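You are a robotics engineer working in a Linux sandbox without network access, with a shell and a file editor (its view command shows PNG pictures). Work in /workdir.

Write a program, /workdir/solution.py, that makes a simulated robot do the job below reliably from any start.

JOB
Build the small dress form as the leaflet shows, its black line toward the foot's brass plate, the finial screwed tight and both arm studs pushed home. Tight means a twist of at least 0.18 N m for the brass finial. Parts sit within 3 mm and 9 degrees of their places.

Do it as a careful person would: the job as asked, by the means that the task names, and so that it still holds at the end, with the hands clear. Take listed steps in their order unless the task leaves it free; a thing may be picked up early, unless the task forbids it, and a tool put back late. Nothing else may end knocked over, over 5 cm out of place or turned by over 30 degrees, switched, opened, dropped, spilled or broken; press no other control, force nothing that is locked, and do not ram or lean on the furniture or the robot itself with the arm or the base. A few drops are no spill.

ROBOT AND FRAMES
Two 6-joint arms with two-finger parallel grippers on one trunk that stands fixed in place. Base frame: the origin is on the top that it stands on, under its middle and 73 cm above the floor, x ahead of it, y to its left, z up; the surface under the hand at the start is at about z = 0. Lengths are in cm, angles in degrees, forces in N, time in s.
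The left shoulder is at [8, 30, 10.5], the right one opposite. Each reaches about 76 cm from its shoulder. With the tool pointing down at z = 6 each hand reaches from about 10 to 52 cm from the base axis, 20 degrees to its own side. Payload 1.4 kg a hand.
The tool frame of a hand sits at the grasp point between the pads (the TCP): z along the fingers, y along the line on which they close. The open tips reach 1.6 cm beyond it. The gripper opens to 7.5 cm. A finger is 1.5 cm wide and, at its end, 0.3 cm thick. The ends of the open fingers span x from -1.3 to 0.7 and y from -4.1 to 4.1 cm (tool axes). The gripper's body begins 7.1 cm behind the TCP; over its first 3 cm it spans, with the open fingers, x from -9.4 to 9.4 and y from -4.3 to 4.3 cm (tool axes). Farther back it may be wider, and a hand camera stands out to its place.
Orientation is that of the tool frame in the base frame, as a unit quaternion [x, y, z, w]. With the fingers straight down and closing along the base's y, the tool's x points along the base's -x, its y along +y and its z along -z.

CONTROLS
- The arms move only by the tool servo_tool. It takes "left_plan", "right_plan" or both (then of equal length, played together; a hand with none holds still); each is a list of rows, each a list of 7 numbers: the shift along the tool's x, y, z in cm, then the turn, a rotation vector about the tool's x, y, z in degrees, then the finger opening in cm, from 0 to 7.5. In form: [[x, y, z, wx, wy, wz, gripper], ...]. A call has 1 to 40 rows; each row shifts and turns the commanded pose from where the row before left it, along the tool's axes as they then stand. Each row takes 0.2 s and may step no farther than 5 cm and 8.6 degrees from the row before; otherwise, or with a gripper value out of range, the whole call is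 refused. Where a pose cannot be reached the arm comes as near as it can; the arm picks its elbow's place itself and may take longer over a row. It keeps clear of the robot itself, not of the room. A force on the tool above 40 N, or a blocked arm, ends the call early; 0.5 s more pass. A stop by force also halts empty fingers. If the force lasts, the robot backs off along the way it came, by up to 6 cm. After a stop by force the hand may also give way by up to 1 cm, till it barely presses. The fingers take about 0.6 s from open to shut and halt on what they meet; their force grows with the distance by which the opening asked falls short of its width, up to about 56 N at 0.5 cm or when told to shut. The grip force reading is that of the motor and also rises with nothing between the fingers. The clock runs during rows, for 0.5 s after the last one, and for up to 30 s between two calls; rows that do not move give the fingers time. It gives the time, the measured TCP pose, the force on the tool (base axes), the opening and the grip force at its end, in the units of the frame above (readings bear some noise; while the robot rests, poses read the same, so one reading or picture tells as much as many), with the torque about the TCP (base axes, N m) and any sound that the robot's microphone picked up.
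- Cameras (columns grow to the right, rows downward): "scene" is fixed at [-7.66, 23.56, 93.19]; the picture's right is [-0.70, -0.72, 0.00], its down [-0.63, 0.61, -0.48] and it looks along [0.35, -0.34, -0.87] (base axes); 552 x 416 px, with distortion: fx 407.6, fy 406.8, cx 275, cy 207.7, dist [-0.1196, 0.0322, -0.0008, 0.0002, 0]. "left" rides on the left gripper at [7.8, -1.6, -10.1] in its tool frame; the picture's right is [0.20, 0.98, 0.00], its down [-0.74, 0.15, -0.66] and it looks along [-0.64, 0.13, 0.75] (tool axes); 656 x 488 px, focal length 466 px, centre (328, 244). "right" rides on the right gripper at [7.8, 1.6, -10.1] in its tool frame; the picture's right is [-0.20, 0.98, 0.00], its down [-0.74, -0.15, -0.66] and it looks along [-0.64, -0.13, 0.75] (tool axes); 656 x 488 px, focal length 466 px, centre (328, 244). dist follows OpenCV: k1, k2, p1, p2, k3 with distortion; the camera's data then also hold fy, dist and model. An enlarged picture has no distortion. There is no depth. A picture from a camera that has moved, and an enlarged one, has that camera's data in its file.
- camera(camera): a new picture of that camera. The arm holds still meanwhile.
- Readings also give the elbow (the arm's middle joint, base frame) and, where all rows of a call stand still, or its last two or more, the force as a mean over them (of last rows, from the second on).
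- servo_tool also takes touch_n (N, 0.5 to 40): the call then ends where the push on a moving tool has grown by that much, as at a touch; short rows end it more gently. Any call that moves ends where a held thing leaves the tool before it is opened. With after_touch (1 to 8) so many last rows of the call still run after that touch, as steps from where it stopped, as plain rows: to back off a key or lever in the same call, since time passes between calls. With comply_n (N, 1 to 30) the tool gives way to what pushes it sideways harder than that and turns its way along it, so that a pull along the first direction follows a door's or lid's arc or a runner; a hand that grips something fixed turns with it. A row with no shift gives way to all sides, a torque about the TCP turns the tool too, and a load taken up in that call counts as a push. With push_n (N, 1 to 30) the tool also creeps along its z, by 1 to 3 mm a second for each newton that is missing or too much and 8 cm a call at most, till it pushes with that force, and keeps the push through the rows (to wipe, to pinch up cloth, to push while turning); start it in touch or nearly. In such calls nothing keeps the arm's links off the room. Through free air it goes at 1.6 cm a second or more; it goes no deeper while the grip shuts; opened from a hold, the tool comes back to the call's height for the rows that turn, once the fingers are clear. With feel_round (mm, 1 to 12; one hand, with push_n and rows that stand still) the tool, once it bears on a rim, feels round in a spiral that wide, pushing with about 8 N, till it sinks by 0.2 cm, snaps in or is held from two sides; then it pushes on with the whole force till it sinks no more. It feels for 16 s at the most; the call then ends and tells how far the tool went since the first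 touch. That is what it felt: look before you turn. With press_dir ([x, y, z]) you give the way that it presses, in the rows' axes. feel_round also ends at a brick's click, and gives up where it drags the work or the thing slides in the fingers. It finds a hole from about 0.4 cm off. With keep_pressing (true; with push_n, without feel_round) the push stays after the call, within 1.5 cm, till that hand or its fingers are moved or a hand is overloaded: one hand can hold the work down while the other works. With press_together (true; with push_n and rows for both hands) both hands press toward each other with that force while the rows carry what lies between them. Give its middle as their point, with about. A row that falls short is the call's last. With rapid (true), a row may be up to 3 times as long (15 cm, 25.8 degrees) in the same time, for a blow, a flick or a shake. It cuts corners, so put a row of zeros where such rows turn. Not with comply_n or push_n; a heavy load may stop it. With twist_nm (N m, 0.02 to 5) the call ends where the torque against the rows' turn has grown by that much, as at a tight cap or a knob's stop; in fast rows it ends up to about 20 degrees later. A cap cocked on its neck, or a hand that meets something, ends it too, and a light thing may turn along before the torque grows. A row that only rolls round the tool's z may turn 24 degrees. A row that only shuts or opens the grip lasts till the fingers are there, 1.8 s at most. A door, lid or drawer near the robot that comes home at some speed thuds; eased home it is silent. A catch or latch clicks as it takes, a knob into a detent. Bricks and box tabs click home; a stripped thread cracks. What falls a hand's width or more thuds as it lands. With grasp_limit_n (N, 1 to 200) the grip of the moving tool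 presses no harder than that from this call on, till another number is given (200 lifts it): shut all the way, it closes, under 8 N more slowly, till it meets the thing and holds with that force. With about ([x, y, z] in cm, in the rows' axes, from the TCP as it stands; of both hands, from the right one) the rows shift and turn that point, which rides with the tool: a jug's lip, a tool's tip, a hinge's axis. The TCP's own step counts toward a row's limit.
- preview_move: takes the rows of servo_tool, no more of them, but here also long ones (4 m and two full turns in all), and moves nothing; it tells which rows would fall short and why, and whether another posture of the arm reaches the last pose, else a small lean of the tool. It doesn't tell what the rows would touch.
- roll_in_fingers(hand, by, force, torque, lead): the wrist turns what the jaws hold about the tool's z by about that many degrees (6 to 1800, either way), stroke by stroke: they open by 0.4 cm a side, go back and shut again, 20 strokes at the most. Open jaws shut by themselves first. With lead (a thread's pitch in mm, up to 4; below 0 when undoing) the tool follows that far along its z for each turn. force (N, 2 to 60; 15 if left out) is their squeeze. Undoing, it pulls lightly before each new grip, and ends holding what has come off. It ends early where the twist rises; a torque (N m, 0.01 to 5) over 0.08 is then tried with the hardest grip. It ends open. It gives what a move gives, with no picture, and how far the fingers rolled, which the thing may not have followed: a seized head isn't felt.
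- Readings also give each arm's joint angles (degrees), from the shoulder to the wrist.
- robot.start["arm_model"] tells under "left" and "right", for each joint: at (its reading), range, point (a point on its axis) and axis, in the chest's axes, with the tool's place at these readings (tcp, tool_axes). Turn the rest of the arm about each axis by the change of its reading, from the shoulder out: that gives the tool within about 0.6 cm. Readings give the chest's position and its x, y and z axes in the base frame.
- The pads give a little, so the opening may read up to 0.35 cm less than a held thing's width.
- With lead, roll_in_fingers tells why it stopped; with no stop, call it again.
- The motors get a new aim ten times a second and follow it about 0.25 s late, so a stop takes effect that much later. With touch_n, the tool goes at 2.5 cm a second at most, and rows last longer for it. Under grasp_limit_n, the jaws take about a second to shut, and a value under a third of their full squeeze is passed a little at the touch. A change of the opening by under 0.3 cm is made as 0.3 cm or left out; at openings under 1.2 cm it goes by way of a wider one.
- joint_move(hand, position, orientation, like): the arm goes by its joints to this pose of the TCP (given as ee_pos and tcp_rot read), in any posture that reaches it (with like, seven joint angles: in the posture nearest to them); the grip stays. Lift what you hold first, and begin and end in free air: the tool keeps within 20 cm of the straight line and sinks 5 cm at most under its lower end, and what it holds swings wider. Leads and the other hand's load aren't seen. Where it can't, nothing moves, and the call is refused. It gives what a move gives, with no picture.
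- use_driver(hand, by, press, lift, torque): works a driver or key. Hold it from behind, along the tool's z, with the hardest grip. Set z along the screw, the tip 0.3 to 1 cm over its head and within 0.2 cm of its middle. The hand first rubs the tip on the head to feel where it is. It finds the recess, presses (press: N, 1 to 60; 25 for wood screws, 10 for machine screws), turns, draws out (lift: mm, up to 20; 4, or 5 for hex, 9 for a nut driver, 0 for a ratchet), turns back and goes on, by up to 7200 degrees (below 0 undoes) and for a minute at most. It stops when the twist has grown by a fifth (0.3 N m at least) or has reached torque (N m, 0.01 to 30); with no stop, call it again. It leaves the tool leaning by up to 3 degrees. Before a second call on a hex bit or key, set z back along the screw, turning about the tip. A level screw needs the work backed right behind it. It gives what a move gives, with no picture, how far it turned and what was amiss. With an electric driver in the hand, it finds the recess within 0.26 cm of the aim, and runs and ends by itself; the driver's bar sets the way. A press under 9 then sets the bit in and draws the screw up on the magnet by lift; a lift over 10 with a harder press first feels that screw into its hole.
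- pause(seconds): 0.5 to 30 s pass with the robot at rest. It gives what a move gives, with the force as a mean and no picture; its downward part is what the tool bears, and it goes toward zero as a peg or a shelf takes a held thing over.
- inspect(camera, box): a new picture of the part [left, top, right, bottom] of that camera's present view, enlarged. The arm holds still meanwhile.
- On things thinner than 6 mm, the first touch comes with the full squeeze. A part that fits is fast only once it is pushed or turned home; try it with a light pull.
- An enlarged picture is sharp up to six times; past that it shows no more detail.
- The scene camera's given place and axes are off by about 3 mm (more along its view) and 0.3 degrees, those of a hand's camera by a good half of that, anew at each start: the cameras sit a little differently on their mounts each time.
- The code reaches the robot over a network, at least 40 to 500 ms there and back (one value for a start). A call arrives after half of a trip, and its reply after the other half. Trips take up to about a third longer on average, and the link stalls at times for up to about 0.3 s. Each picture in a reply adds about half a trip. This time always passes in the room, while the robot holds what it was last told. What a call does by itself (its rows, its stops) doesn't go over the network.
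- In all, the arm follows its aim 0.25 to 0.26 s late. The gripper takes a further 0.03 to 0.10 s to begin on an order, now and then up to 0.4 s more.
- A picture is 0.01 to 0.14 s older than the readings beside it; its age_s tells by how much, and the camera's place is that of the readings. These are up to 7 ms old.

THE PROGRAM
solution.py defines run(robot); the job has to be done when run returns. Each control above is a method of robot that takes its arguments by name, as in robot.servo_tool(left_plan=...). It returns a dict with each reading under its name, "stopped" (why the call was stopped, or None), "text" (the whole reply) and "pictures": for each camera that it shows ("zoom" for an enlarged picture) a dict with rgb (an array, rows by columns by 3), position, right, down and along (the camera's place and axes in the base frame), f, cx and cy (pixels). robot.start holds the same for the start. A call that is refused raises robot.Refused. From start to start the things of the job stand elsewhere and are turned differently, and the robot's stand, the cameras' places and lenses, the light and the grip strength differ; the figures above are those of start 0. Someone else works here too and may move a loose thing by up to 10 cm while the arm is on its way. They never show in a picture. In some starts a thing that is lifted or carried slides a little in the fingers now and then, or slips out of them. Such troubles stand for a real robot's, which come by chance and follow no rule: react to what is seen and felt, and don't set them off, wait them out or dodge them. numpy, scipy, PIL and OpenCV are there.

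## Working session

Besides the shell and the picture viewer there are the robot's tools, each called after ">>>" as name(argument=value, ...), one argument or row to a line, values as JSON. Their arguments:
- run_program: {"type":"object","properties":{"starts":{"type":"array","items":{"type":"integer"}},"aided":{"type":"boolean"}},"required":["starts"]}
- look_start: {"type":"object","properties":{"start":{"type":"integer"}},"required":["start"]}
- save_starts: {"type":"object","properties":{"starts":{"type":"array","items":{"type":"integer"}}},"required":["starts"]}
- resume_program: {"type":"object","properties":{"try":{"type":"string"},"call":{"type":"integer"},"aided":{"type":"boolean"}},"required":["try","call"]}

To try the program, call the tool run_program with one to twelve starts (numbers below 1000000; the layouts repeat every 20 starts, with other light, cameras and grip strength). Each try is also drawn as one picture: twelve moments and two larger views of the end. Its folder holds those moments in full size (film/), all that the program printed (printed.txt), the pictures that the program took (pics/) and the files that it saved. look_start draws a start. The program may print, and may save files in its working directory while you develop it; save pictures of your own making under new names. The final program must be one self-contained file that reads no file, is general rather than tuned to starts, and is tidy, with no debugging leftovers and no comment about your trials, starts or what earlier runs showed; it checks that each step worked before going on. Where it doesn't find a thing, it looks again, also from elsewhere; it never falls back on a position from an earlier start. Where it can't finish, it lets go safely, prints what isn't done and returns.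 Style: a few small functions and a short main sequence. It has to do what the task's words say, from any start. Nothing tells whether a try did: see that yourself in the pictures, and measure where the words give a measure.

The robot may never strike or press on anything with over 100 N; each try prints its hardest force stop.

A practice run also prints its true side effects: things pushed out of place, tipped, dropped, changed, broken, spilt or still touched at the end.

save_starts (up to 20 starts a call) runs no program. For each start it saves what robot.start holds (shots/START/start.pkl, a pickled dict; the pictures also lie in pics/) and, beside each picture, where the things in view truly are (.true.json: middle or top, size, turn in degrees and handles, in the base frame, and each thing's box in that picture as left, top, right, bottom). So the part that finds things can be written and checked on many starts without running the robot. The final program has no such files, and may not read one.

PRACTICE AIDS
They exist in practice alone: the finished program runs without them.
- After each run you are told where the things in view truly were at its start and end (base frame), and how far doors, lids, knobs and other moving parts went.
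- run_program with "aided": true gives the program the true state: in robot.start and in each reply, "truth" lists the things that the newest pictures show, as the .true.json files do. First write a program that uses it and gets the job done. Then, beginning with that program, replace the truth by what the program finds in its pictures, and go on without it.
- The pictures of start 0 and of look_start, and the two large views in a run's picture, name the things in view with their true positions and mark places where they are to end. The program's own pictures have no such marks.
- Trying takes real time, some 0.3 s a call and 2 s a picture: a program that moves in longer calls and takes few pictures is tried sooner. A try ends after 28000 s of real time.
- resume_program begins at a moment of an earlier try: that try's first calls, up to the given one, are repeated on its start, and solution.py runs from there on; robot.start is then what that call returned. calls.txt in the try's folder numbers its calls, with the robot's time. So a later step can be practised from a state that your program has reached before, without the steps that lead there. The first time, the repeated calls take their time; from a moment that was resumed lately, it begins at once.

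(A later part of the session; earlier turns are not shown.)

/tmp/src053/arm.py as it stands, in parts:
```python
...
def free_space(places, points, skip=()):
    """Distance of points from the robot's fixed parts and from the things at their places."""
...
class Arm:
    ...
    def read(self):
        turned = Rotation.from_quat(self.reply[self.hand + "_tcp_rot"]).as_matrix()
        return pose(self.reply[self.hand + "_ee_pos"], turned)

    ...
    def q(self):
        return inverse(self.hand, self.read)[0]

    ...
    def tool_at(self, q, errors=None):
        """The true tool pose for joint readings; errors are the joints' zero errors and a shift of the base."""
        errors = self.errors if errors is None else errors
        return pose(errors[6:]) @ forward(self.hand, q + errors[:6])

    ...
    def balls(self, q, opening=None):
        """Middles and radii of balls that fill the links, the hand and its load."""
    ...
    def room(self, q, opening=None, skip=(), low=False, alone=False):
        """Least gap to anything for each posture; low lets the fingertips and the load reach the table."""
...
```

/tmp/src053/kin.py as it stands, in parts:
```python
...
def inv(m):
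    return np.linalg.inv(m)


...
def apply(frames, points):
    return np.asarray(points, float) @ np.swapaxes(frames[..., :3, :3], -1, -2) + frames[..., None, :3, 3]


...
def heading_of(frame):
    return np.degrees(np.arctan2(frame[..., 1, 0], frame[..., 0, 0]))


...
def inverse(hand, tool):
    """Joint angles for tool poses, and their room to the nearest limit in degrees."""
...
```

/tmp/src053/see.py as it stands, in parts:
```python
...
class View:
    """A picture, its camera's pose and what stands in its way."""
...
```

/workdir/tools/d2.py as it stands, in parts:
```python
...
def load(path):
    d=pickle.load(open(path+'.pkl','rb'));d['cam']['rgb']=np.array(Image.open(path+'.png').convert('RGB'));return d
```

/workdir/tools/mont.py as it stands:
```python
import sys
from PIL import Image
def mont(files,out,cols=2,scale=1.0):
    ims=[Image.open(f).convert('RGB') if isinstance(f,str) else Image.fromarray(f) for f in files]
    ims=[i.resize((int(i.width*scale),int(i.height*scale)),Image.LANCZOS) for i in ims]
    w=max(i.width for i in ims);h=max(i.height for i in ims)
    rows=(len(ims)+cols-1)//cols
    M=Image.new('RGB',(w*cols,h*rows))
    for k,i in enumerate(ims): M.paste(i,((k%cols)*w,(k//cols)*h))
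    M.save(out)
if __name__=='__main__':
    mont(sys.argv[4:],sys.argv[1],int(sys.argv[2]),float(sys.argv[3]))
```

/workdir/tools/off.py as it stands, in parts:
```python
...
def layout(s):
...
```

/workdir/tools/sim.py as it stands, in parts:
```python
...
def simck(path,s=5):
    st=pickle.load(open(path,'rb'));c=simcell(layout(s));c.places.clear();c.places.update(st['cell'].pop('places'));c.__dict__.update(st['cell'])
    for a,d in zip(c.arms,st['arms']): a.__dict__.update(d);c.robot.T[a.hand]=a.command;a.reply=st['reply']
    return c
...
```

View /tmp/m.png

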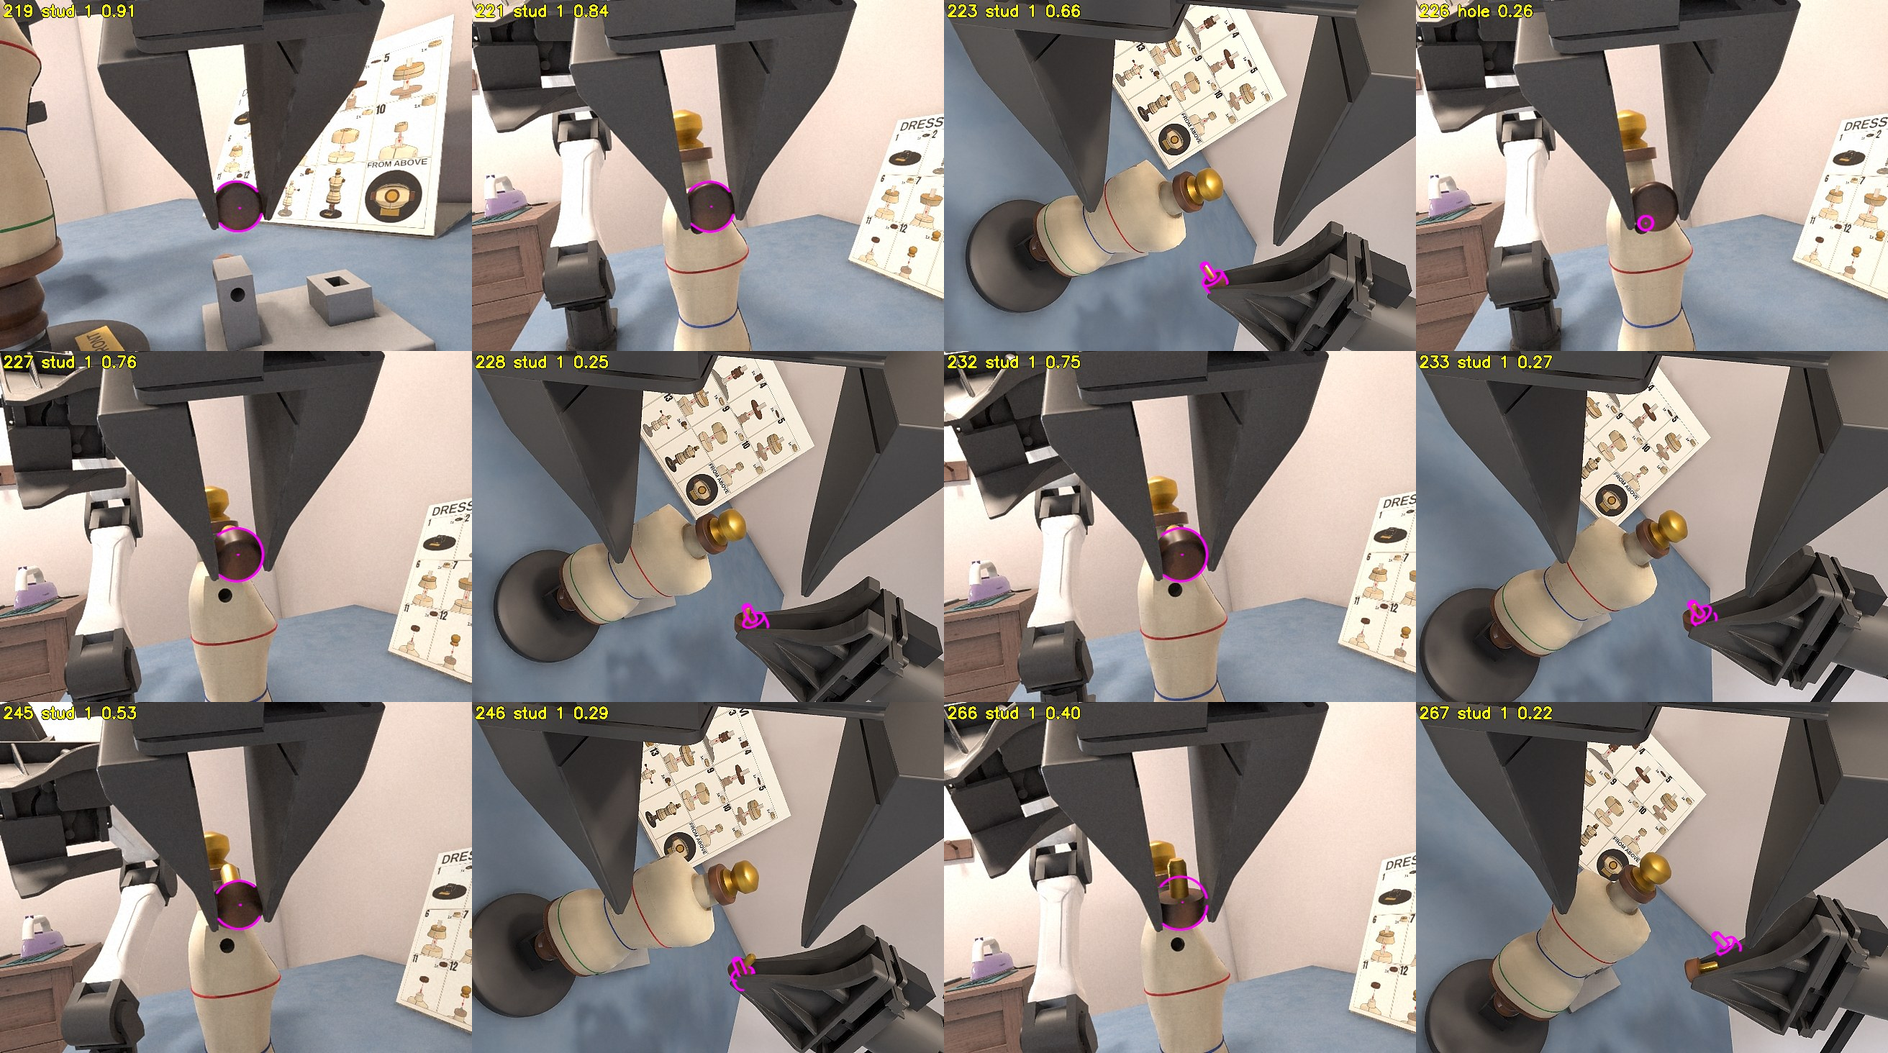

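```bash
cd /workdir && for s in runs/051_start* runs/053_start*; do echo -n "${s#runs/} : "; grep -E "^(caught|miss|swung stud|CK took stud)|tri [0-9]+ (hole|stud)" $s/log.txt | awk '/^CK/{printf "\n    |%s%s| ",$3,$4;on=1;next} !on{next} /^caught/{sub(/\].*/,"]");sub(/caught /,"");printf "C%s ",$0;next} /^miss/{printf "M ";on=1;next} /^swung/{printf "SW%s ",$4;next} /hole/{printf "h%s ",substr($4,2);next} {printf "%s ",substr($5,2)}' | cut -c1-230; echo; done
```

```text
051_start54 : 
    |stud1| .83 .63 .69 h.29 C[0.11 0.21] .64 .57 .47 M C[-0.14 -0.09] .75 .43 .57 M C[-0.02 -0.01] .78 .53 .52 M h.93 h.92 h.33 .44 h.30 .41 
    |stud2| .83 .64 .63 h.90 C[0.01 0.07] .83 .67 .69 M h.50 .73 h.36 .73 h.47 .64 h.42 .65 

051_start58 : 
    |stud1| .87 .60 .61 h.94 C[-0.03  0.28] .75 .42 .42 h.33 C[0.27 0.34] .75 .71 .64 M h.92 h.92 h.41 .76 h.42 .77 
    |stud2| .89 .62 .63 h.93 C[0.07 0.14] SW12 .88 .56 .57 M C[-0.19 -0.19] .78 .70 .61 M h.65 .65 h.68 .63 h.32 .72 h.55 .75 

051_start63 : 
    |stud1| .88 .60 .60 h.81 C[-0.83 -0.76] C[-0.37 -0.27] C[-0.    0.06] .81 .00 M h.95 h.94 h.49 .76 h.45 .74 
    |stud2| .83 .63 .60 h.91 C[-0.22 -0.16] SW-6 .79 .57 .57 M h.55 .79 h.58 .80 h.47 .72 h.46 .71 h.65 .70 h.52 .67 h.43 .69 h.42 .69 

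051_start71 : 
    |stud1| .86 .66 .67 h.94 C[-0.06 -0.04] .77 .47 .78 M h.93 h.94 h.48 .79 h.59 .76 h.94 h.94 h.52 .71 h.48 .72 
    |stud2| .88 .69 .68 h.87 C[-0.43 -0.36] C[-0.07  0.01] .86 .35 .40 M h.43 .79 h.76 .79 h.38 .69 h.44 .65 h.45 .71 h.47 .76 h.46 .69 h.42 .65 

051_start75 : 
    |stud1| .81 .61 .59 h.72 C[0.2  0.25] .83 .59 .53 M h.92 h.92 h.40 .76 h.43 .75 
    |stud2| .78 .65 .66 h.95 C[-0.33 -0.3 ] C[-0.08 -0.02] .82 .74 .66 M h.48 .69 h.42 .69 h.35 .80 h.33 .81 

051_start76 : 
    |stud1| .84 .64 .63 h.83 C[-0.18 -0.12] .80 .42 .53 M h.93 h.93 h.45 .69 h.41 .72 
    |stud2| .88 .65 .66 h.95 C[-0.21 -0.16] .76 .00 M h.37 .62 h.67 .63 h.41 .63 h.44 .68 h.44 .75 h.45 .72 h.55 .66 h.28 .58 

051_start77 : 
    |stud1| .90 .57 .58 h.46 C[-0.59 -0.54] C[-0.03  0.03] .71 .61 .61 M h.93 h.92 h.58 .73 h.71 .71 
    |stud2| .86 .67 .66 h.45 C[0.21 0.77] .86 .69 .68 h.60 C[0.21 0.8 ] .87 .70 .70 h.41 C[0.08 0.15] .73 .73 .78 M h.39 .69 h.36 .66 h.47 .70 h.42 .64 

051_start81 : 
051_start84 : 
    |stud1| .88 .59 .60 h.48 C[-0.57 -0.48] C[-0.18 -0.09] .69 .40 .40 M h.92 h.91 h.38 .54 h.42 .56 h.89 h.91 h.39 .64 h.35 .69 h.82 h.88 h.54 .70 h.33 .60 
    |stud2| .75 .53 .54 h.94 C[0.07 0.18] .73 .55 .66 M h.59 .73 h.59 .72 h.47 .51 h.42 .63 

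051_start85 : 
    |stud1| .87 .57 .58 h.36 C[-0.36 -0.3 ] C[-0.06  0.  ] .50 .66 .54 M C[-0.31 -0.25] C[-0.1  -0.02] .82 .67 .46 M h.92 h.92 h.29 .76 h.40 .78 
    |stud2| .80 .63 .64 h.39 C[0.13 0.2 ] SW24 .80 .43 .37 M C[-0.11 -0.07] .86 .68 .74 M h.46 .72 h.60 .69 h.31 .77 h.48 .74 

051_start88 : 
051_start90 : 
    |stud1| .68 .60 .62 h.33 C[0.02 0.08] .77 .56 .57 M h.92 h.92 h.41 .73 h.47 .73 
    |stud2| .85 .63 .63 h.95 C[0.03 0.13] .85 .79 .74 M h.43 .72 h.53 .69 h.24 .66 h.37 .65 

053_start160 : 
    |stud1| .81 .50 .52 h.68 C[0.03 0.12] .79 .36 .51 M h.92 h.92 h.47 .50 h.42 .48 
    |stud2| .80 .62 .62 h.95 C[-0.21 -0.15] .81 .53 .58 M h.64 .75 h.72 .72 h.42 .63 h.35 .64 h.41 .69 h.47 .68 h.27 .64 h.35 .62 

053_start162 : 
    |stud1| .87 .41 .44 h.47 C[-0.12 -0.03] .84 .26 M h.91 h.90 h.51 .71 h.37 .69 
    |stud2| .75 .56 .59 h.94 C[0.17 0.23] .73 .56 .59 M h.50 .68 h.41 .69 h.32 .73 h.34 .73 

053_start163 : 
    |stud1| .60 .60 .59 h.94 C[-0.23 -0.19] C[-0.09 -0.08] .80 .50 .48 M h.93 h.94 h.56 .71 h.58 .71 
    |stud2| .86 .58 .59 h.93 C[-0.19 -0.12] SW-6 .84 .60 .60 M h.38 .74 h.45 .79 h.39 .58 h.44 .59 

053_start166 : 
053_start167 : 
    |stud1| .77 .58 .59 h.54 C[-0.13 -0.11] .80 .46 .53 M h.93 h.93 h.36 .65 h.41 .65 
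    |stud2| .82 .61 .56 h.91 C[0.25 0.26] .85 .35 .41 M h.40 .63 h.41 .63 h.46 .62 h.40 .59 

053_start168 : 
    |stud1| .91 .60 .64 h.59 C[0.04 0.09] .81 .54 .66 M h.91 h.92 h.44 .69 h.63 .69 
    |stud2| .82 .60 .60 h.94 C[0.17 0.25] .74 .64 .69 M h.47 .70 h.46 .71 h.53 .71 h.37 .73 

053_start169 : 
    |stud1| .83 .50 .57 h.95 C[0.09 0.2 ] .84 .55 .37 M h.92 h.92 h.37 .72 h.42 .72 
    |stud2| .81 .58 .60 h.94 C[0.16 0.24] .79 .54 .77 M h.32 .66 h.37 .63 h.44 .73 h.33 .78 

053_start170 : 
    |stud1| .73 .61 .61 h.86 C[0.12 0.19] .83 .61 .60 M h.84 h.85 h.33 .72 h.43 .75 
    |stud2| .85 .67 .77 h.94 C[0.17 0.19] SW18 .80 .00 M C[0.19 0.16] .62 .39 .64 M C[0.16 0.07] .59 .49 .65 M C[0.22 0.16] .58 .44 .50 M h.37 .73 h.39 .70 h.44 .71 h.40 .70 

053_start172 : 
    |stud1| SW6 .84 .65 .66 h.26 C[-0.28  0.2 ] .76 .25 h.95 C[1.07 1.15] .75 .27 h.95 C[1.41 1.33] .77 .27 h.95 C[0.96 0.86] .74 .19 h.56 C[0.58 0.43] .53 .29 h.94 C[0.23 0.6 ] .55 .34 .25 h.24 C[0.05 1.21] .59 .31 .23 h.95 C[0.1
    |stud1| SW24 .40 .22 h.95 C[0.73 0.59] .44 .19 h.95 C[0.88 0.62] .39 .21 h.95 C[0.6  0.43] .39 .19 h.95 C[0.76 0.56] .40 .19 h.95 C[1.06 0.81] .43 .35 .31 h.95 C[1.01 0.86] .43 .65 .35 h.95 C[0.92 0.8 ] .41 .22 h.94 C[0.91 0.7

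053_start173 : 
    |stud1| .89 .55 .61 h.30 C[-0.39 -0.32] C[-0.07  0.01] .66 .40 .50 M h.91 h.90 h.52 .51 h.45 .54 
    |stud2| 
    |stud2| .80 .63 .61 h.55 C[0.14 0.17] .81 .43 .41 M h.52 .67 h.40 .65 h.33 .66 h.33 .68 

053_start174 : 
    |stud1| .78 .50 .50 h.48 C[-0.15 -0.12] .72 .62 .48 M C[-0.14 -0.09] .72 .66 .57 M C[-0.12 -0.06] .72 .40 .52 M h.92 h.92 h.47 .74 h.47 .70 
    |stud2| .89 .67 .62 h.93 C[0.2  0.29] .83 .23 M h.35 .69 h.62 .70 h.48 .64 h.43 .66 

053_start179 : 
    |stud1| .87 .58 .65 h.36 C[-0.02  0.05] .71 .62 .72 M h.94 h.94 h.44 .72 h.43 .72 
    |stud2| .77 .64 .65 h.93 C[-0.83  0.91] .85 .64 .64 h.47 C[-0.07 -0.16] .76 .24 M h.36 .70 h.43 .73 h.45 .71 h.45 .68 
```

```bash
cd /workdir && cat src/see.py | sed -n 60,173p
```

```text
        native = view.scale(points.mean(0))
        pixels, size = view.project(points), np.array(view.rgb.shape[1::-1])
        self.corner = np.clip(pixels.min(0) - reach * native, 0, size - 40).astype(int)
        far = np.clip(pixels.max(0) + reach * native, self.corner + 40, size).astype(int)
        self.view, self.zoom, self.scale = view, min(detail / native, 1.0), min(detail, native)
        patch = view.rgb[self.corner[1]:far[1], self.corner[0]:far[0]].astype("f4")
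        patch = cv2.GaussianBlur(cv2.resize(patch, None, fx=self.zoom, fy=self.zoom, interpolation=cv2.INTER_AREA), (0, 0), 1)
        level = cv2.GaussianBlur(patch.mean(2), (0, 0), 4)[..., None] + 30
        patch = patch @ np.array([[0.33, 1, -0.7], [0.33, 0, 1.4], [0.33, -1, -0.7]], "f4")
        self.dx, self.dy = (cv2.Sobel(patch, -1, k, 1 - k) / 8 / level for k in (1, 0))

    def project(self, points):
        return (self.view.project(points) - self.corner + 0.5) * self.zoom - 0.5

    def normals(self, points, along):
        step = self.project(points + 0.01 * along) - self.project(points)
        return step[:, ::-1] * [1, -1] / (np.linalg.norm(step, axis=1, keepdims=True) + 1e-12)

    @staticmethod
    def across(dx, dy, nx, ny):
        """The part of the gradient that runs clearly along a normal."""
        return np.maximum(np.linalg.norm(dx * nx + dy * ny, axis=-1) - np.linalg.norm(dx * ny - dy * nx, axis=-1), 0)

    @cached_property
    def by_direction(self):
        maps = [self.across(self.dx, self.dy, np.cos(a), np.sin(a)).astype("f4") for a in np.arange(12) * np.pi / 12]
        maps = [m / (m + FAINT) for m in maps]
        return np.array([m - 0.7 * cv2.blur(m, (11, 11)) for m in maps])

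    def slide(self, points, along, reach):
        """The shift in the picture that lays an outline best on the edges, with its score."""
        r = int(reach * self.scale) + 1
        maps = np.pad(self.by_direction, ((0, 0), (r, r), (r, r)))
        normals = self.normals(points, along)
        directions = np.round(np.arctan2(normals[:, 1], normals[:, 0]) * 12 / np.pi).astype(int) % 12
        pixels = np.clip(self.project(points).round(), 0, np.array(self.dx.shape[1::-1]) - 1).astype(int)
        score = sum(maps[k, y:y + 2 * r + 1, x:x + 2 * r + 1] for k, (x, y) in zip(directions, pixels)) / len(points)
        shifts = np.mgrid[-r:r + 1, -r:r + 1][::-1].reshape(2, -1).T
        score = score.ravel() * (1 - 0.1 * (shifts**2).sum(1) / r**2)
        return score.max(), shifts[score.argmax()]

    def nearest(self, pixels, normals, width):
        """For each outline point, how far along its normal the likeliest edge lies (cm) and how clear that is."""
        steps = np.arange(-int(4 * width * self.scale) - 4, int(4 * width * self.scale) + 5) / 2
        at = pixels[:, None] + steps[:, None] * normals[:, None]
        slope = self.across(sample(self.dx, at), sample(self.dy, at), *normals.T[..., None, None])
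        before, here, after = slope[:, :-2], slope[:, 1:-1], slope[:, 2:]
        offset = (steps[1:-1] + 0.25 * (after - before) / np.maximum(2 * here - before - after, 1e-9)) / self.scale
        clear = here / (here + FAINT) * (here > np.maximum(before, after)) * np.exp(-0.5 * (offset / width)**2)
        best = np.arange(len(pixels)), clear.argmax(1)
        return offset[best].clip(-1, 1), clear[best]


def nudge(place, pivot, step):
    """A pose shifted by step[:3] and turned by step[3:] about a point."""
    return pose(pivot + step[:3], turn(step[3:])) @ pose(-pivot) @ place


def visible_outline(view, mesh, place, skip, density=1.0):
    points, along = mesh.outline(apply(inv(place), view.eye)[0], int(density * mesh.count))
    points, along = apply(place, points), along @ place[:3, :3].T
    seen = view.shows(points, skip)
    return points[seen], along[seen], seen.sum() / max(len(seen), 1)


def search(view, mesh, guesses, reach, spread, skip=(), pivot=None, detail=12):
    """Slide each guessed pose over the picture; returns (score, pose) for each, best first."""
    outlines = [(guess, *visible_outline(view, mesh, guess, skip, 0.6)[:2]) for guess in guesses]
    outlines = [outline for outline in outlines if len(outline[1]) >= 15]
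    if not outlines:
        return []
    edges, found = Edges(view, np.vstack([outline[1] for outline in outlines]), reach + 0.5, detail), []
    for guess, points, along in outlines:
        score, shift = edges.slide(points, along, reach)
        middle = points.mean(0)
        about = middle if pivot is None else pivot
        moved = [apply(nudge(np.eye(4), about, step), middle)[0] for step in 0.01 * np.diag(spread)]
        moves = (edges.project(np.array(moved)) - edges.project(middle)).T / 0.01
        found.append((score, nudge(guess, about, np.linalg.pinv(moves) @ shift * spread)))
    return sorted(found, key=lambda item: -item[0])


def refine(views, mesh, guess, spread, skip=()):
    """Pull a pose onto the pictures' edges; spread is how far off it may be (cm and degrees, base axes)."""
    spread, state, pivot, place = np.array(spread, float), np.zeros(6), None, guess
    for detail, widths in ((12, (0.25, 0.2, 0.15, 0.1)), (30, (0.1, 0.07, 0.05)), (45, (0.04, 0.04, 0.04))):
        sights = []
        for view in views:
            points, along, seen = visible_outline(view, mesh, place, skip)
            if len(points) >= 15:
                edges = Edges(view, points, 1, detail)
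                sights.append((edges, apply(inv(place), points), edges.normals(points, along), seen))
                pivot = points.mean(0) if pivot is None else pivot
        if not sights:
            return Fit(guess, 0.0, 0.0)
        for width in widths:
            places = np.array([nudge(guess, pivot, s * spread) for s in state + 0.01 * np.eye(7, 6, -1)])
            stiffness, pull, scores = np.eye(6), -state, []
            for edges, local, normals, _ in sights:
                pixels = edges.project(apply(places, local))
                moves = ((pixels[1:] - pixels[0]) * normals).sum(-1).T / 0.01 / edges.scale
                offset, clear = edges.nearest(pixels[0], normals, max(width, 0.7 / edges.scale))
                weighed = moves.T * clear**2 * 60 / len(clear) / width**2
                stiffness, pull = stiffness + weighed @ moves, pull + weighed @ offset
                scores.append(clear)
            state = state + np.linalg.solve(stiffness, pull)
        place = nudge(guess, pivot, state * spread)
    return Fit(place, np.concatenate(scores).mean(), max(sight[3] for sight in sights))


def fit(views, mesh, guesses, reach, spread, skip=(), **how):
    starts = search(views[0], mesh, guesses, reach, spread, skip, **how)
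    fits = [refine(views, mesh, start, spread, skip) for score, start in starts[:3] if score > 0.75 * starts[0][0]]
    return max(fits, key=lambda found: found.score, default=Fit(guesses[0], 0.0, 0.0))
```

```bash
cd /workdir && R=runs/053_start170; grep -n -B7 -A3 "TROUBLE [2346]" $R/log.txt | grep -v settle | cut -c1-200; python3 tools/mont.py /tmp/m.png 3 0.9 $R/t2scene.png $R/t2right.png $R/t2left.png $R/t3scene.png $R/t3left.png $R/t4left.png $R/t6scene.png $R/t6right.png $R/t6left.png
```

```text
310-  lower [-0.06  0.26  5.38] [-0.09  0.67 -0.14]
311-  lower [-0.03  0.17  1.66] [-0.44  0.78 -0.14]
312-  lower [ 0.07  0.15 -0.06] [-0.16  0.06 -0.06]
313-seated 63 hip 0.83 [-0.13 -0.07 -0.02]
314-CK 06 614 806.90
315-vantage right waist 2.68 [  22.9     1.59  118.11   78.99  -35.78 -101.68]
316-   ! right 815.50 ['stopped in row 9 (right hand): the force on the tool passed its limit at 40 N (the readings are from after the stop); the commanded pose is now the 
317:TROUBLE 2 620 815.50 right arm: stopped in row 9 (right hand): the force on the tool passed its limit at 40 N (the readings are from after the stop); the commanded pose is now the measured one < t
318-vantage right waist 2.50 [ 25.31   5.25 115.12  78.37 -35.28 -78.84]
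319-locate 64 waist 0.77 1.00 [-0.72 -0.26 -0.23] [-0.05  0.68 -0.62]
320-line waist True 1 0.77
--
516-at [ 0.66 -0.34 -0.3 ] [ 0.69  1.71 -0.57] [-2.29  3.28  0.17 -5.   -2.08 -0.88]
517-   ! left 1392.00 ['stopped in row 1 (left hand): the force on the tool passed its limit at 40 N (the readings are from after the stop); the commanded pose is now the m
518:TROUBLE 3 1108 1392.80 left arm: stopped in row 1 (left hand): the force on the tool passed its limit at 40 N (the readings are from after the stop); the commanded pose is now the measured one < t
519-locate 121 neck plate 0.80 1.00 [ 0.14  0.03 -0.01] [0.02 0.51 0.15]
526-at [ 0.47 -0.21 -0.14] [ 0.57  1.3  -0.8 ] [-1.55  3.23  0.2  -5.   -1.38 -0.64]
527-   ! left 1420.30 ['stopped in row 1 (left hand): the force on the tool passed its limit at 46 N (the readings are from after the stop); the commanded pose is now the m
528:TROUBLE 4 1142 1421.10 left arm: stopped in row 1 (left hand): the force on the tool passed its limit at 46 N (the readings are from after the stop); the commanded pose is now the measured one < t
529-locate 122 neck plate 0.79 1.00 [-0.01  0.01  0.01] [0.05 0.5  0.07]
--
814-locate 252 holder 0.77 0.50 [-0.14 -0.09 -0.03] [-0.42  1.06 -0.37]
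817-at [-0.   -0.04 -0.02] [0.07 0.05 0.23] [-0.22  0.22  1.13 -0.63  0.63 -0.51]
818-shut stud 2 1.98
819-vantage right holder 4.37 [ -5.65  11.42 122.14  74.63 -70.6   94.15]
820-   ! right 2439.80 ['the right forearm leant on something, up to 18 N', 'stopped in row 24 (right hand): the arm was blocked; the commanded pose is now the measured one'
821:TROUBLE 6 2134 2439.80 right arm: stopped in row 24 (right hand): the arm was blocked; the commanded pose is now the measured one < fit_stud start_stud fetch bring take draw_out pull vantage trave
822-hold 253 stud 2 0.27 0.76 1.98 [0.64 0.62 0.08] [ 0.02 -0.04 -0.32]
823-locate 254 stud 2 0.72 1.00 [-0.15  0.01  0.16] [-0.2  -0.23  2.84]
824-move stud 2 right 1.00 1.28 inf [ 23.75 -15.86]
```

View /tmp/m.png

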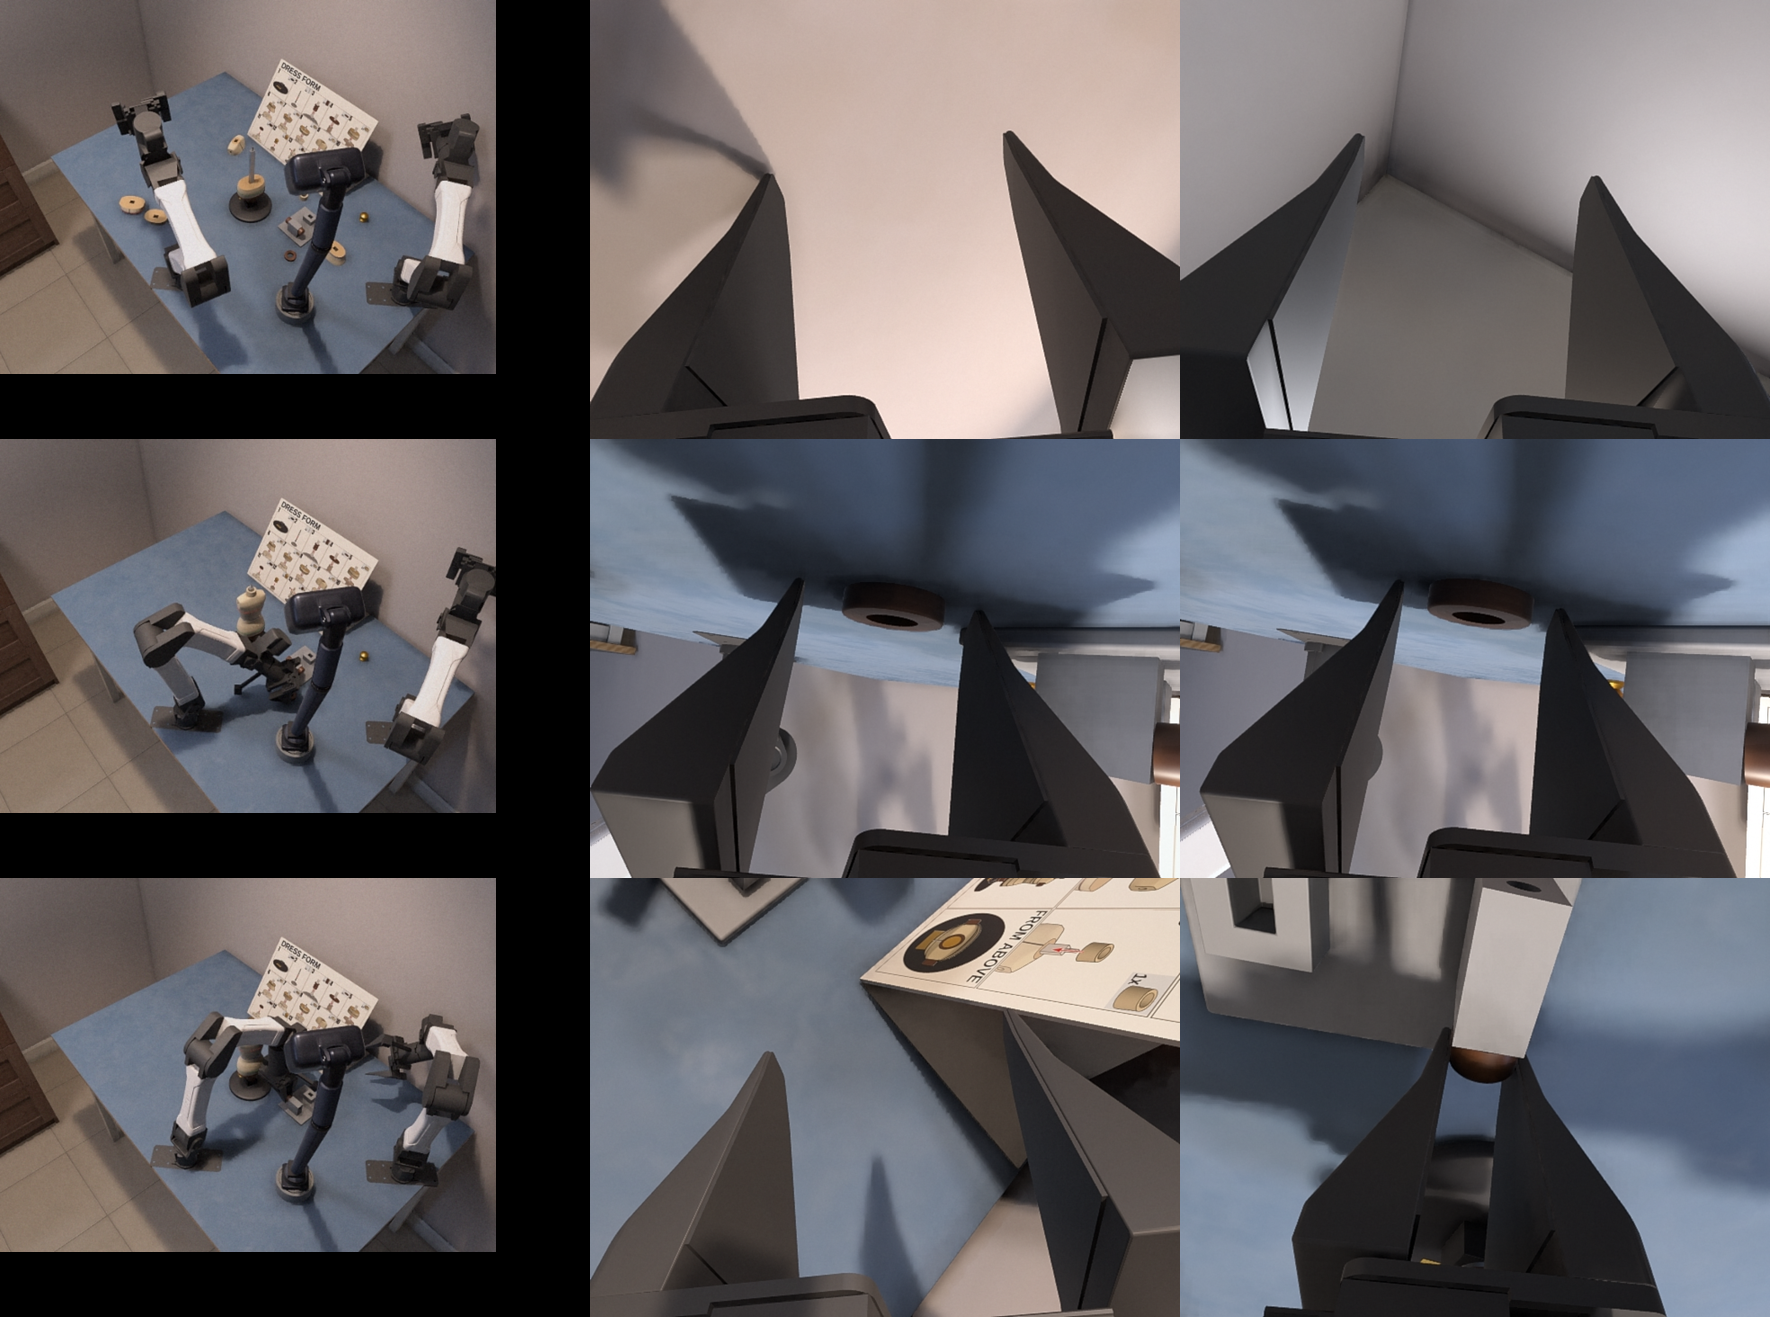

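```bash
cd /workdir && R=runs/053_start170; sed -n 505,545p $R/log.txt | cut -c1-140; ls $R/ck*; cat > /tmp/a.py <<'EOF'
exec(open('/workdir/tools/sim.py').read())
R='/workdir/runs/053_start170/'
for ck,t,h in (('06','t2','right'),('11','t3','left'),('11','t4','left'),('15','t6','right')):
    c=simck(R+f'ck_{ck}.pkl',10);a=getattr(c,h)
    d=pickle.load(open(R+t+h+'.pkl','rb'))['cam'];d['rgb']=np.zeros((488,656,3),'u1')
    v=View(d);q=inverse(h,v.camera@inv(a.given_mount))[0]
    L=c.places['leaflet'];print(t,'leaflet',L[:3,3],heading_of(L),'q',q,'err',a.errors)
    pts,rad=a.balls(q[None],7.5 if h=='right' else 5.9);loc=apply(inv(L),pts[0]);k=(loc[:,1]+rad).argmax();print('  wall ball',k,loc[k],rad[k],'room',a.room(q[None],alone=True))
    print('  tips',apply(a.tool_at(q),[(0.6,-3,1.5),(0.6,3,1.5)]), {n:round(float((free_space({n:p},pts[0])-rad)[3:].min()),2) for n,p in c.places.items() if n in('holder','foot','neck plate','stud 1','stud 2','hip','shoulder')}, c.places['neck plate'][:3,3])
for s in range(20):
    L=layout(s).get('leaflet')
    if L is not None: print(s,L[:2,3],round(heading_of(L)),end='; ')
EOF
timeout 200 python3 -u /tmp/a.py
```

```text
  lower [ 0.17  0.14 -0.06] [ 1.9  -1.82 -0.01]
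  lower [-0.06  0.06 -0.14] [ 0.5  -0.16  0.26]
seated 119 neck 0.60 [ 0.2  -0.06 -0.06]
CK 11 1083 1368.00
locate 120 neck plate 0.81 1.00 [-0.08 -0.26  0.13] [0.06 0.47 0.02]
   settle 0.62 0.73
   settle 0.17 0.37
   settle 1.62 3.64
   settle 0.33 1.33
   settle 0.58 1.55
   settle 0.80 1.93
at [ 0.66 -0.34 -0.3 ] [ 0.69  1.71 -0.57] [-2.29  3.28  0.17 -5.   -2.08 -0.88]
   ! left 1392.00 ['stopped in row 1 (left hand): the force on the tool passed its limit at 40 N (the readings are from after the stop); the
TROUBLE 3 1108 1392.80 left arm: stopped in row 1 (left hand): the force on the tool passed its limit at 40 N (the readings are from after t
locate 121 neck plate 0.80 1.00 [ 0.14  0.03 -0.01] [0.02 0.51 0.15]
   settle 0.44 0.71
   settle 0.07 0.25
   settle 1.32 2.85
   settle 0.33 1.04
   settle 0.51 1.22
   settle 0.53 1.63
at [ 0.47 -0.21 -0.14] [ 0.57  1.3  -0.8 ] [-1.55  3.23  0.2  -5.   -1.38 -0.64]
   ! left 1420.30 ['stopped in row 1 (left hand): the force on the tool passed its limit at 46 N (the readings are from after the stop); the
TROUBLE 4 1142 1421.10 left arm: stopped in row 1 (left hand): the force on the tool passed its limit at 46 N (the readings are from after t
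locate 122 neck plate 0.79 1.00 [-0.01  0.01  0.01] [0.05 0.5  0.07]
   settle 0.40 0.66
   settle 0.09 0.12
   settle 1.43 3.23
   settle 0.14 1.27
   settle 0.31 0.71
   settle 0.43 1.34
at [ 0.28 -0.25 -0.21] [ 0.35  1.02 -0.8 ] [-1.19  2.6  -0.09 -3.96 -1.16 -0.58]
   ! left 1448.00 ['stopped in row 1 (left hand): the force on the tool passed its limit at 43 N (the readings are from after the stop); the
TROUBLE 5 1176 1448.80 left arm: stopped in row 1 (left hand): the force on the tool passed its limit at 43 N (the readings are from after t
locate 123 neck plate 0.78 1.00 [0.03 0.01 0.02] [ 0.06  0.47 -0.03]
   settle 0.33 0.33
   settle 0.60 0.93
   settle 0.33 0.59
   settle 0.67 1.18
   settle 0.23 0.63
at [-0.19  0.07  0.12] [ 0.22 -0.58  0.16] [-0.87  1.5  -0.08 -3.1  -0.63 -0.54]
runs/053_start170/ck_01.pkl
runs/053_start170/ck_02.pkl
runs/053_start170/ck_03.pkl
runs/053_start170/ck_04.pkl
runs/053_start170/ck_05.pkl
runs/053_start170/ck_06.pkl
runs/053_start170/ck_07.pkl
runs/053_start170/ck_08.pkl
runs/053_start170/ck_09.pkl
runs/053_start170/ck_10.pkl
runs/053_start170/ck_11.pkl
runs/053_start170/ck_12.pkl
runs/053_start170/ck_13.pkl
runs/053_start170/ck_14.pkl
runs/053_start170/ck_15.pkl
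runs/053_start170/ck_16.pkl
runs/053_start170/ck_17.pkl
runs/053_start170/ck_18.pkl
runs/053_start170/ck_took_bust.pkl
runs/053_start170/ck_took_column.pkl
runs/053_start170/ck_took_finial.pkl
runs/053_start170/ck_took_hem_plate.pkl
runs/053_start170/ck_took_hip.pkl
runs/053_start170/ck_took_neck.pkl
runs/053_start170/ck_took_neck_plate.pkl
runs/053_start170/ck_took_rib.pkl
runs/053_start170/ck_took_shoulder.pkl
runs/053_start170/ck_took_stem.pkl
runs/053_start170/ck_took_stud_1.pkl
runs/053_start170/ck_took_stud_2.pkl
runs/053_start170/ck_took_waist.pkl
t2 leaflet [59.08 -3.54 -0.63] -135.3766819912689 q [-14.68 -40.62 119.17  24.35  -7.8  -23.77] err [ 0.15  0.21  0.48 -0.41  2.25 -3.16 -0.73  0.52 -0.08]
  wall ball 25 [42.75 10.38 34.25] 0.6 room [3.02]
  tips [[ 35.81 -40.66  32.07]
 [ 36.06 -35.23  29.54]] {'neck plate': 13.81, 'shoulder': 13.81, 'holder': 13.81, 'stud 1': 13.81, 'stud 2': 13.81, 'foot': 13.81, 'hip': 13.81} [16.01  1.22  0.  ]
t3 leaflet [59.08 -3.54 -0.63] -135.3766819912689 q [-61.58 -11.22 148.01   4.52  19.1   26.37] err [-0.27  0.2   0.03 -0.83  1.91 -4.04 -0.36  0.76  0.05]
  wall ball 21 [ 24.49 -30.46  13.37] 1.5 room [0.36]
  tips [[12.77  1.93  0.39]
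 [18.76  1.7   0.29]] {'neck plate': 0.57, 'holder': 2.17, 'stud 1': 3.25, 'stud 2': 4.44, 'foot': 4.44, 'hip': 4.44, 'shoulder': 4.44} [16.01  1.22  0.  ]
t4 leaflet [59.08 -3.54 -0.63] -135.3766819912689 q [-61.77 -10.65 147.73   3.79  18.77  25.74] err [-0.27  0.2   0.03 -0.83  1.91 -4.04 -0.36  0.76  0.05]
  wall ball 21 [ 24.56 -30.21  13.39] 1.5 room [0.47]
  tips [[12.88  1.58  0.41]
 [18.88  1.41  0.31]] {'neck plate': 0.68, 'holder': 1.89, 'stud 1': 2.97, 'stud 2': 4.34, 'foot': 4.62, 'hip': 4.62, 'shoulder': 4.62} [16.01  1.22  0.  ]
t6 leaflet [59.08 -3.54 -0.63] -135.3766819912689 q [-11.59  -6.85 121.29  55.12 -48.99  65.83] err [ 0.15  0.21  0.48 -0.41  2.25 -3.16 -0.73  0.52 -0.08]
  wall ball 10 [39.3   6.11 26.77] 5.0 room [2.89]
  tips [[ 29.76 -18.83  13.48]
 [ 34.93 -17.95  16.4 ]] {'holder': 13.11, 'stud 2': 13.11, 'foot': 13.11, 'hip': 13.11, 'shoulder': 13.11, 'neck plate': 13.11, 'stud 1': 13.11} [33.98 14.2  24.9 ]
0 [62. -1.] -93; 1 [64.  -4.1] -89; 2 [ 63.6 -15.7] -91; 3 [62.5 21.1] -94; 4 [64.4 -7.7] -90; 5 [63.1  1.9] -93; 6 [63.5 10.7] -91; 7 [59.1  9.4] -91; 8 [ 63.6 -12.7] -91; 9 [ 61.7 -10.1] -89; 10 [58.9 -3.6] -136; 11 [62.6 19.4] -90; 12 [64.1 15.3] -89; 13 [61.8  7.6] -90; 14 [63.6 -1.2] -90; 15 [63.5 -3.8] -90; 16 [ 61.7 -17.1] -89; 17 [63.7 -5.1] -90; 18 [63.2  0.7] -91; 19 [63.7 -7.8] -90; 
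```

```bash
cd /workdir && python3 - <<'EOF'
import glob,re
import numpy as np
n=0
for f in sorted(glob.glob('runs/05[123]_start*/log.txt')):
    L=open(f).read().split('\n')
    for i,l in enumerate(L):
        if l.startswith('at ['):
            n+=1;j=i-1;S=[]
            while 'settle' in L[j]: S.insert(0,float(L[j].split()[1]));j-=1
            if S[-1]>0.3 or max(S[1:] or [0])>0.9: print(f[5:17],S,l[3:95],L[i+1][:22])
print(n)
EOF
sed -n 1,128p src/kin.py | grep -n "Q_LOW\|Q_HIGH\|BASE" | head
```

```text
051_start75/ [0.5, 0.38, 0.35, 0.45] [-0.42  0.16  0.01] [-0.29 -0.58  0.39] [ 0.5   1.85 -1.94 -0.2  -0.28 -0.01] shut stud 2 1.96
051_start85/ [0.57, 0.14, 0.18, 0.66, 0.43, 0.34] [ 0.24  0.2  -0.14] [-0.49  0.45  0.25] [ 0.42  0.4   0.06 -0.61  0.67  0.3 ] shut hip 5.69
052_start47/ [0.38, 0.2, 1.08, 0.95, 0.78, 0.69] [-0.13 -0.21 -0.65] [ 0.74 -1.32  0.18] [-1.35  3.64  2.92 -1.92  2.04 -0.39] shut neck 2.59
053_start163 [0.52, 0.08, 0.91, 0.08] [0.02 0.03 0.08] [ 0.07  0.05 -0.14] [-0.32  1.02 -0.3  -1.87 -0.62 -0.47] shut stem 3.16
053_start170 [0.62, 0.17, 1.62, 0.33, 0.58, 0.8] [ 0.66 -0.34 -0.3 ] [ 0.69  1.71 -0.57] [-2.29  3.28  0.17 -5.   -2.08 -0.88]    ! left 1392.00 ['st
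053_start170 [0.44, 0.07, 1.32, 0.33, 0.51, 0.53] [ 0.47 -0.21 -0.14] [ 0.57  1.3  -0.8 ] [-1.55  3.23  0.2  -5.   -1.38 -0.64]    ! left 1420.30 ['st
053_start170 [0.4, 0.09, 1.43, 0.14, 0.31, 0.43] [ 0.28 -0.25 -0.21] [ 0.35  1.02 -0.8 ] [-1.19  2.6  -0.09 -3.96 -1.16 -0.58]    ! left 1448.00 ['st
053_start173 [0.34, 0.41, 0.23, 0.52, 0.48] [ 0.44 -0.18 -0.05] [-0.04  0.58 -0.14] [-0.2   0.29  0.37 -0.42 -0.54 -0.18] shut column 0.96
574
14:BASE = {"left": np.array([6.0, 30.0, 10.5]), "right": np.array([6.0, -30.0, 10.5])}
17:Q_LOW = np.array([-148.0, -88, 2, -88, -88, -118])
18:Q_HIGH = np.array([148.0, 118, 175, 88, 88, 118])
87:    shoulder = BASE[hand] + r @ [2.0, 0, 0]
105:    root = tool[..., :3, 3] - r @ TOOL - BASE[hand]
119:    room = np.minimum(q - Q_LOW, Q_HIGH - q).min(-1)
```

```bash
cd /workdir; ls -la --time-style=full-iso runs | awk '{print $7,$9}' | tail -150 | awk '{print substr($1,1,5),$2}' | awk -F'[ _]' '{k=$2; t[k]=$1; n[k]++; s[k]=$3} END{for(k in t) print k,t[k],n[k],s[k]}' | sort | tail -30; cat tools/cal.py | head -40
```

```text
021 12:31 1 start5
022 12:39 1 start5
023 12:54 1 start5
024 13:07 1 start5
025 13:12 1 start5
026 13:18 1 start5
027 13:30 1 start5
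028 13:36 1 start5
029 13:52 1 start5
030 14:02 1 start5
031 14:34 1 start5
032 15:08 1 start5
033 15:33 1 start5
034 15:54 1 start5
035 16:49 1 start5
036 16:56 1 start5
037 17:03 1 start5
038 17:08 1 start5
039 17:14 1 start5
040 17:33 1 start5
041 17:55 1 start5
042 18:04 1 start5
043 19:05 4 start5
044 20:01 1 start5
045 21:44 12 start51
046 00:13 6 start51
047 02:07 11 start71
051 06:38 12 start90
052 08:39 10 start88
053 12:15 12 start179
exec(open('/workdir/tools/off.py').read())
def dev_log(*a,**k): pass
def pic(f):
    j=json.load(open(f[:-4]+'.json'));j['rgb']=np.array(Image.open(f).convert('RGB'));return j
def calviews(s,h,run='045'):
    d=f'/workdir/runs/{run}_start{s}'
    if os.path.exists(d+'/ck_01.pkl'):
        st=pickle.load(open(d+'/ck_01.pkl','rb'));P=st['cell']['places'];last=st['calls']
    else:
        L=layout(s%20);P={'leaflet':L['leaflet']};best={};last=10**6
        for l in open(d+'/log.txt'):
            if l.startswith('mount'): break
            m=re.match(r'seen (.*) (0\.\d+) \[(.*)\]',l)
            if m and float(m[2])>best.get(m[1],0): best[m[1]]=float(m[2]);P[m[1]]=upright([*map(float,m[3].split())],heading_of(L[m[1]]))
        P.update({n:P['holder']@a for n,a in RACKED.items()})
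    G=pickle.load(open('/workdir/runs/045_start47/ck_01.pkl','rb'))['arms'][h=='right']['given_mount']
    rep={}
    for k in('left','right'):
        T=forward(k,np.array([25 if k=='left' else -25,-50,120,10,0,0.]));rep.update({k+'_ee_pos':T[:3,3],k+'_tcp_rot':Rotation.from_matrix(T[:3,:3]).as_quat(),k+'_grip_width':7.5})
    F=[f for f in sorted(glob.glob(f'{d}/pics/*_{h}.png'),key=lambda f:int(os.path.basename(f).split('_')[0])) if 0<int(os.path.basename(f).split('_')[0])<last]
    ds=[pic(f) for f in F[:15]];v=View(ds[0]);v.reply=rep;c=offcell(v);a=getattr(c,h);c.places.update(P);V=[];a.mount=a.given_mount=G
    for p in ds:
        T=View(p).camera@inv(G);a.reply=dict(rep,**{h+'_ee_pos':T[:3,3],h+'_tcp_rot':Rotation.from_matrix(T[:3,:3]).as_quat()})
        c.robot.camera=lambda camera:dict(pictures={h:p});V.append(a.look())
    V=[v for v in V if v.camera[2,2]<-.25]
    calibrate_mount(a,V[:2])
    return c,a,V
def ckviews(s,ck,lo,hi,run='045',width=4.5):
    """hand views of a run between two call numbers, with the state of a checkpoint"""
    d=f'/workdir/runs/{run}_start{s}';st=pickle.load(open(f'{d}/ck_{ck}.pkl','rb'));rep={}
    for k in('left','right'):
        T=forward(k,np.array([100 if k=='left' else -100,-50,120,10,0,0.]));rep.update({k+'_ee_pos':T[:3,3],k+'_tcp_rot':Rotation.from_matrix(T[:3,:3]).as_quat(),k+'_grip_width':width})
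    lo=st['calls'] if lo is None else lo
    for f in sorted(glob.glob(f'{d}/pics/*t.png'),key=lambda f:int(os.path.basename(f).split('_')[0])):
        n,h=os.path.basename(f)[:-4].split('_')
        if lo<=int(n)<=hi:
            p=pic(f);v=View(p);v.reply=rep;c=offcell(v);c.places.update(st['cell']['places'])
            for a,dd in zip(c.arms,st['arms']): a.__dict__.update(dd);a.held=None
            a=getattr(c,h);T=v.camera@inv(a.given_mount);a.reply=dict(rep,**{h+'_ee_pos':T[:3,3],h+'_tcp_rot':Rotation.from_matrix(T[:3,:3]).as_quat()})
            c.robot.camera=lambda camera:dict(pictures={h:p});yield int(n),c,a,a.look()
```

```bash
cd /workdir && sed -n 40,80p tools/cal.py; ls runs/053_start172/pics | grep png | sort -n | awk -F_ '$1>1830 && $1<2130' | tr '\n' ' '
```

```text
            c.robot.camera=lambda camera:dict(pictures={h:p});yield int(n),c,a,a.look()
def heldviews(s,name,run='047'):
    """own-camera views from the moment a part was taken"""
    ck='took_'+name.replace(' ','_');p=f'/workdir/runs/{run}_start{s}/ck_{ck}.pkl'
    if not os.path.exists(p): return
    st=pickle.load(open(p,'rb'));h='left' if st['arms'][0]['held'] else 'right';on=False
    for n,c,a,v in ckviews(s,ck,None,10**6,run,st['reply'][h+'_grip_width']):
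        if a.hand!=h: continue
        on=on or np.linalg.norm(a.read[:3,3]-st['reply'][h+'_ee_pos'])<.3
        if on: a.held=name;yield n,c,a,v
def pairs(s,name,run='047'):
    """(cell, worker, own view, observer view) for each line-up after a part was taken"""
    last=None
    for n,c,a,v in heldviews(s,name,run):
        o=a.other;f=f'/workdir/runs/{run}_start{s}/pics/{n+1:03}_{o.hand}.png'
        if os.path.exists(f):
            p=pic(f);T=View(p).camera@inv(o.given_mount);h=o.hand
            o.reply=a.reply=dict(a.reply,**{h+'_ee_pos':T[:3,3],h+'_tcp_rot':Rotation.from_matrix(T[:3,:3]).as_quat(),h+'_grip_width':7.5})
            own=a.look();c.robot.camera=lambda camera:dict(pictures={h:p});yield c,a,own,o.look()
1836_right.png 1839_right.png 1846_right.png 1849_scene.png 1856_right.png 1861_right.png 1878_left.png 1881_left.png 1884_left.png 1887_left.png 1890_right.png 1893_left.png 1902_right.png 1903_left.png 1926_right.png 1927_left.png 1951_left.png 1960_right.png 1961_left.png 1982_right.png 1983_left.png 2008_left.png 2018_right.png 2019_left.png 2044_right.png 2045_left.png 2068_left.png 2077_right.png 2078_left.png 2100_right.png 2101_left.png 2124_scene.png 2125_left.png 2126_right.png 
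```

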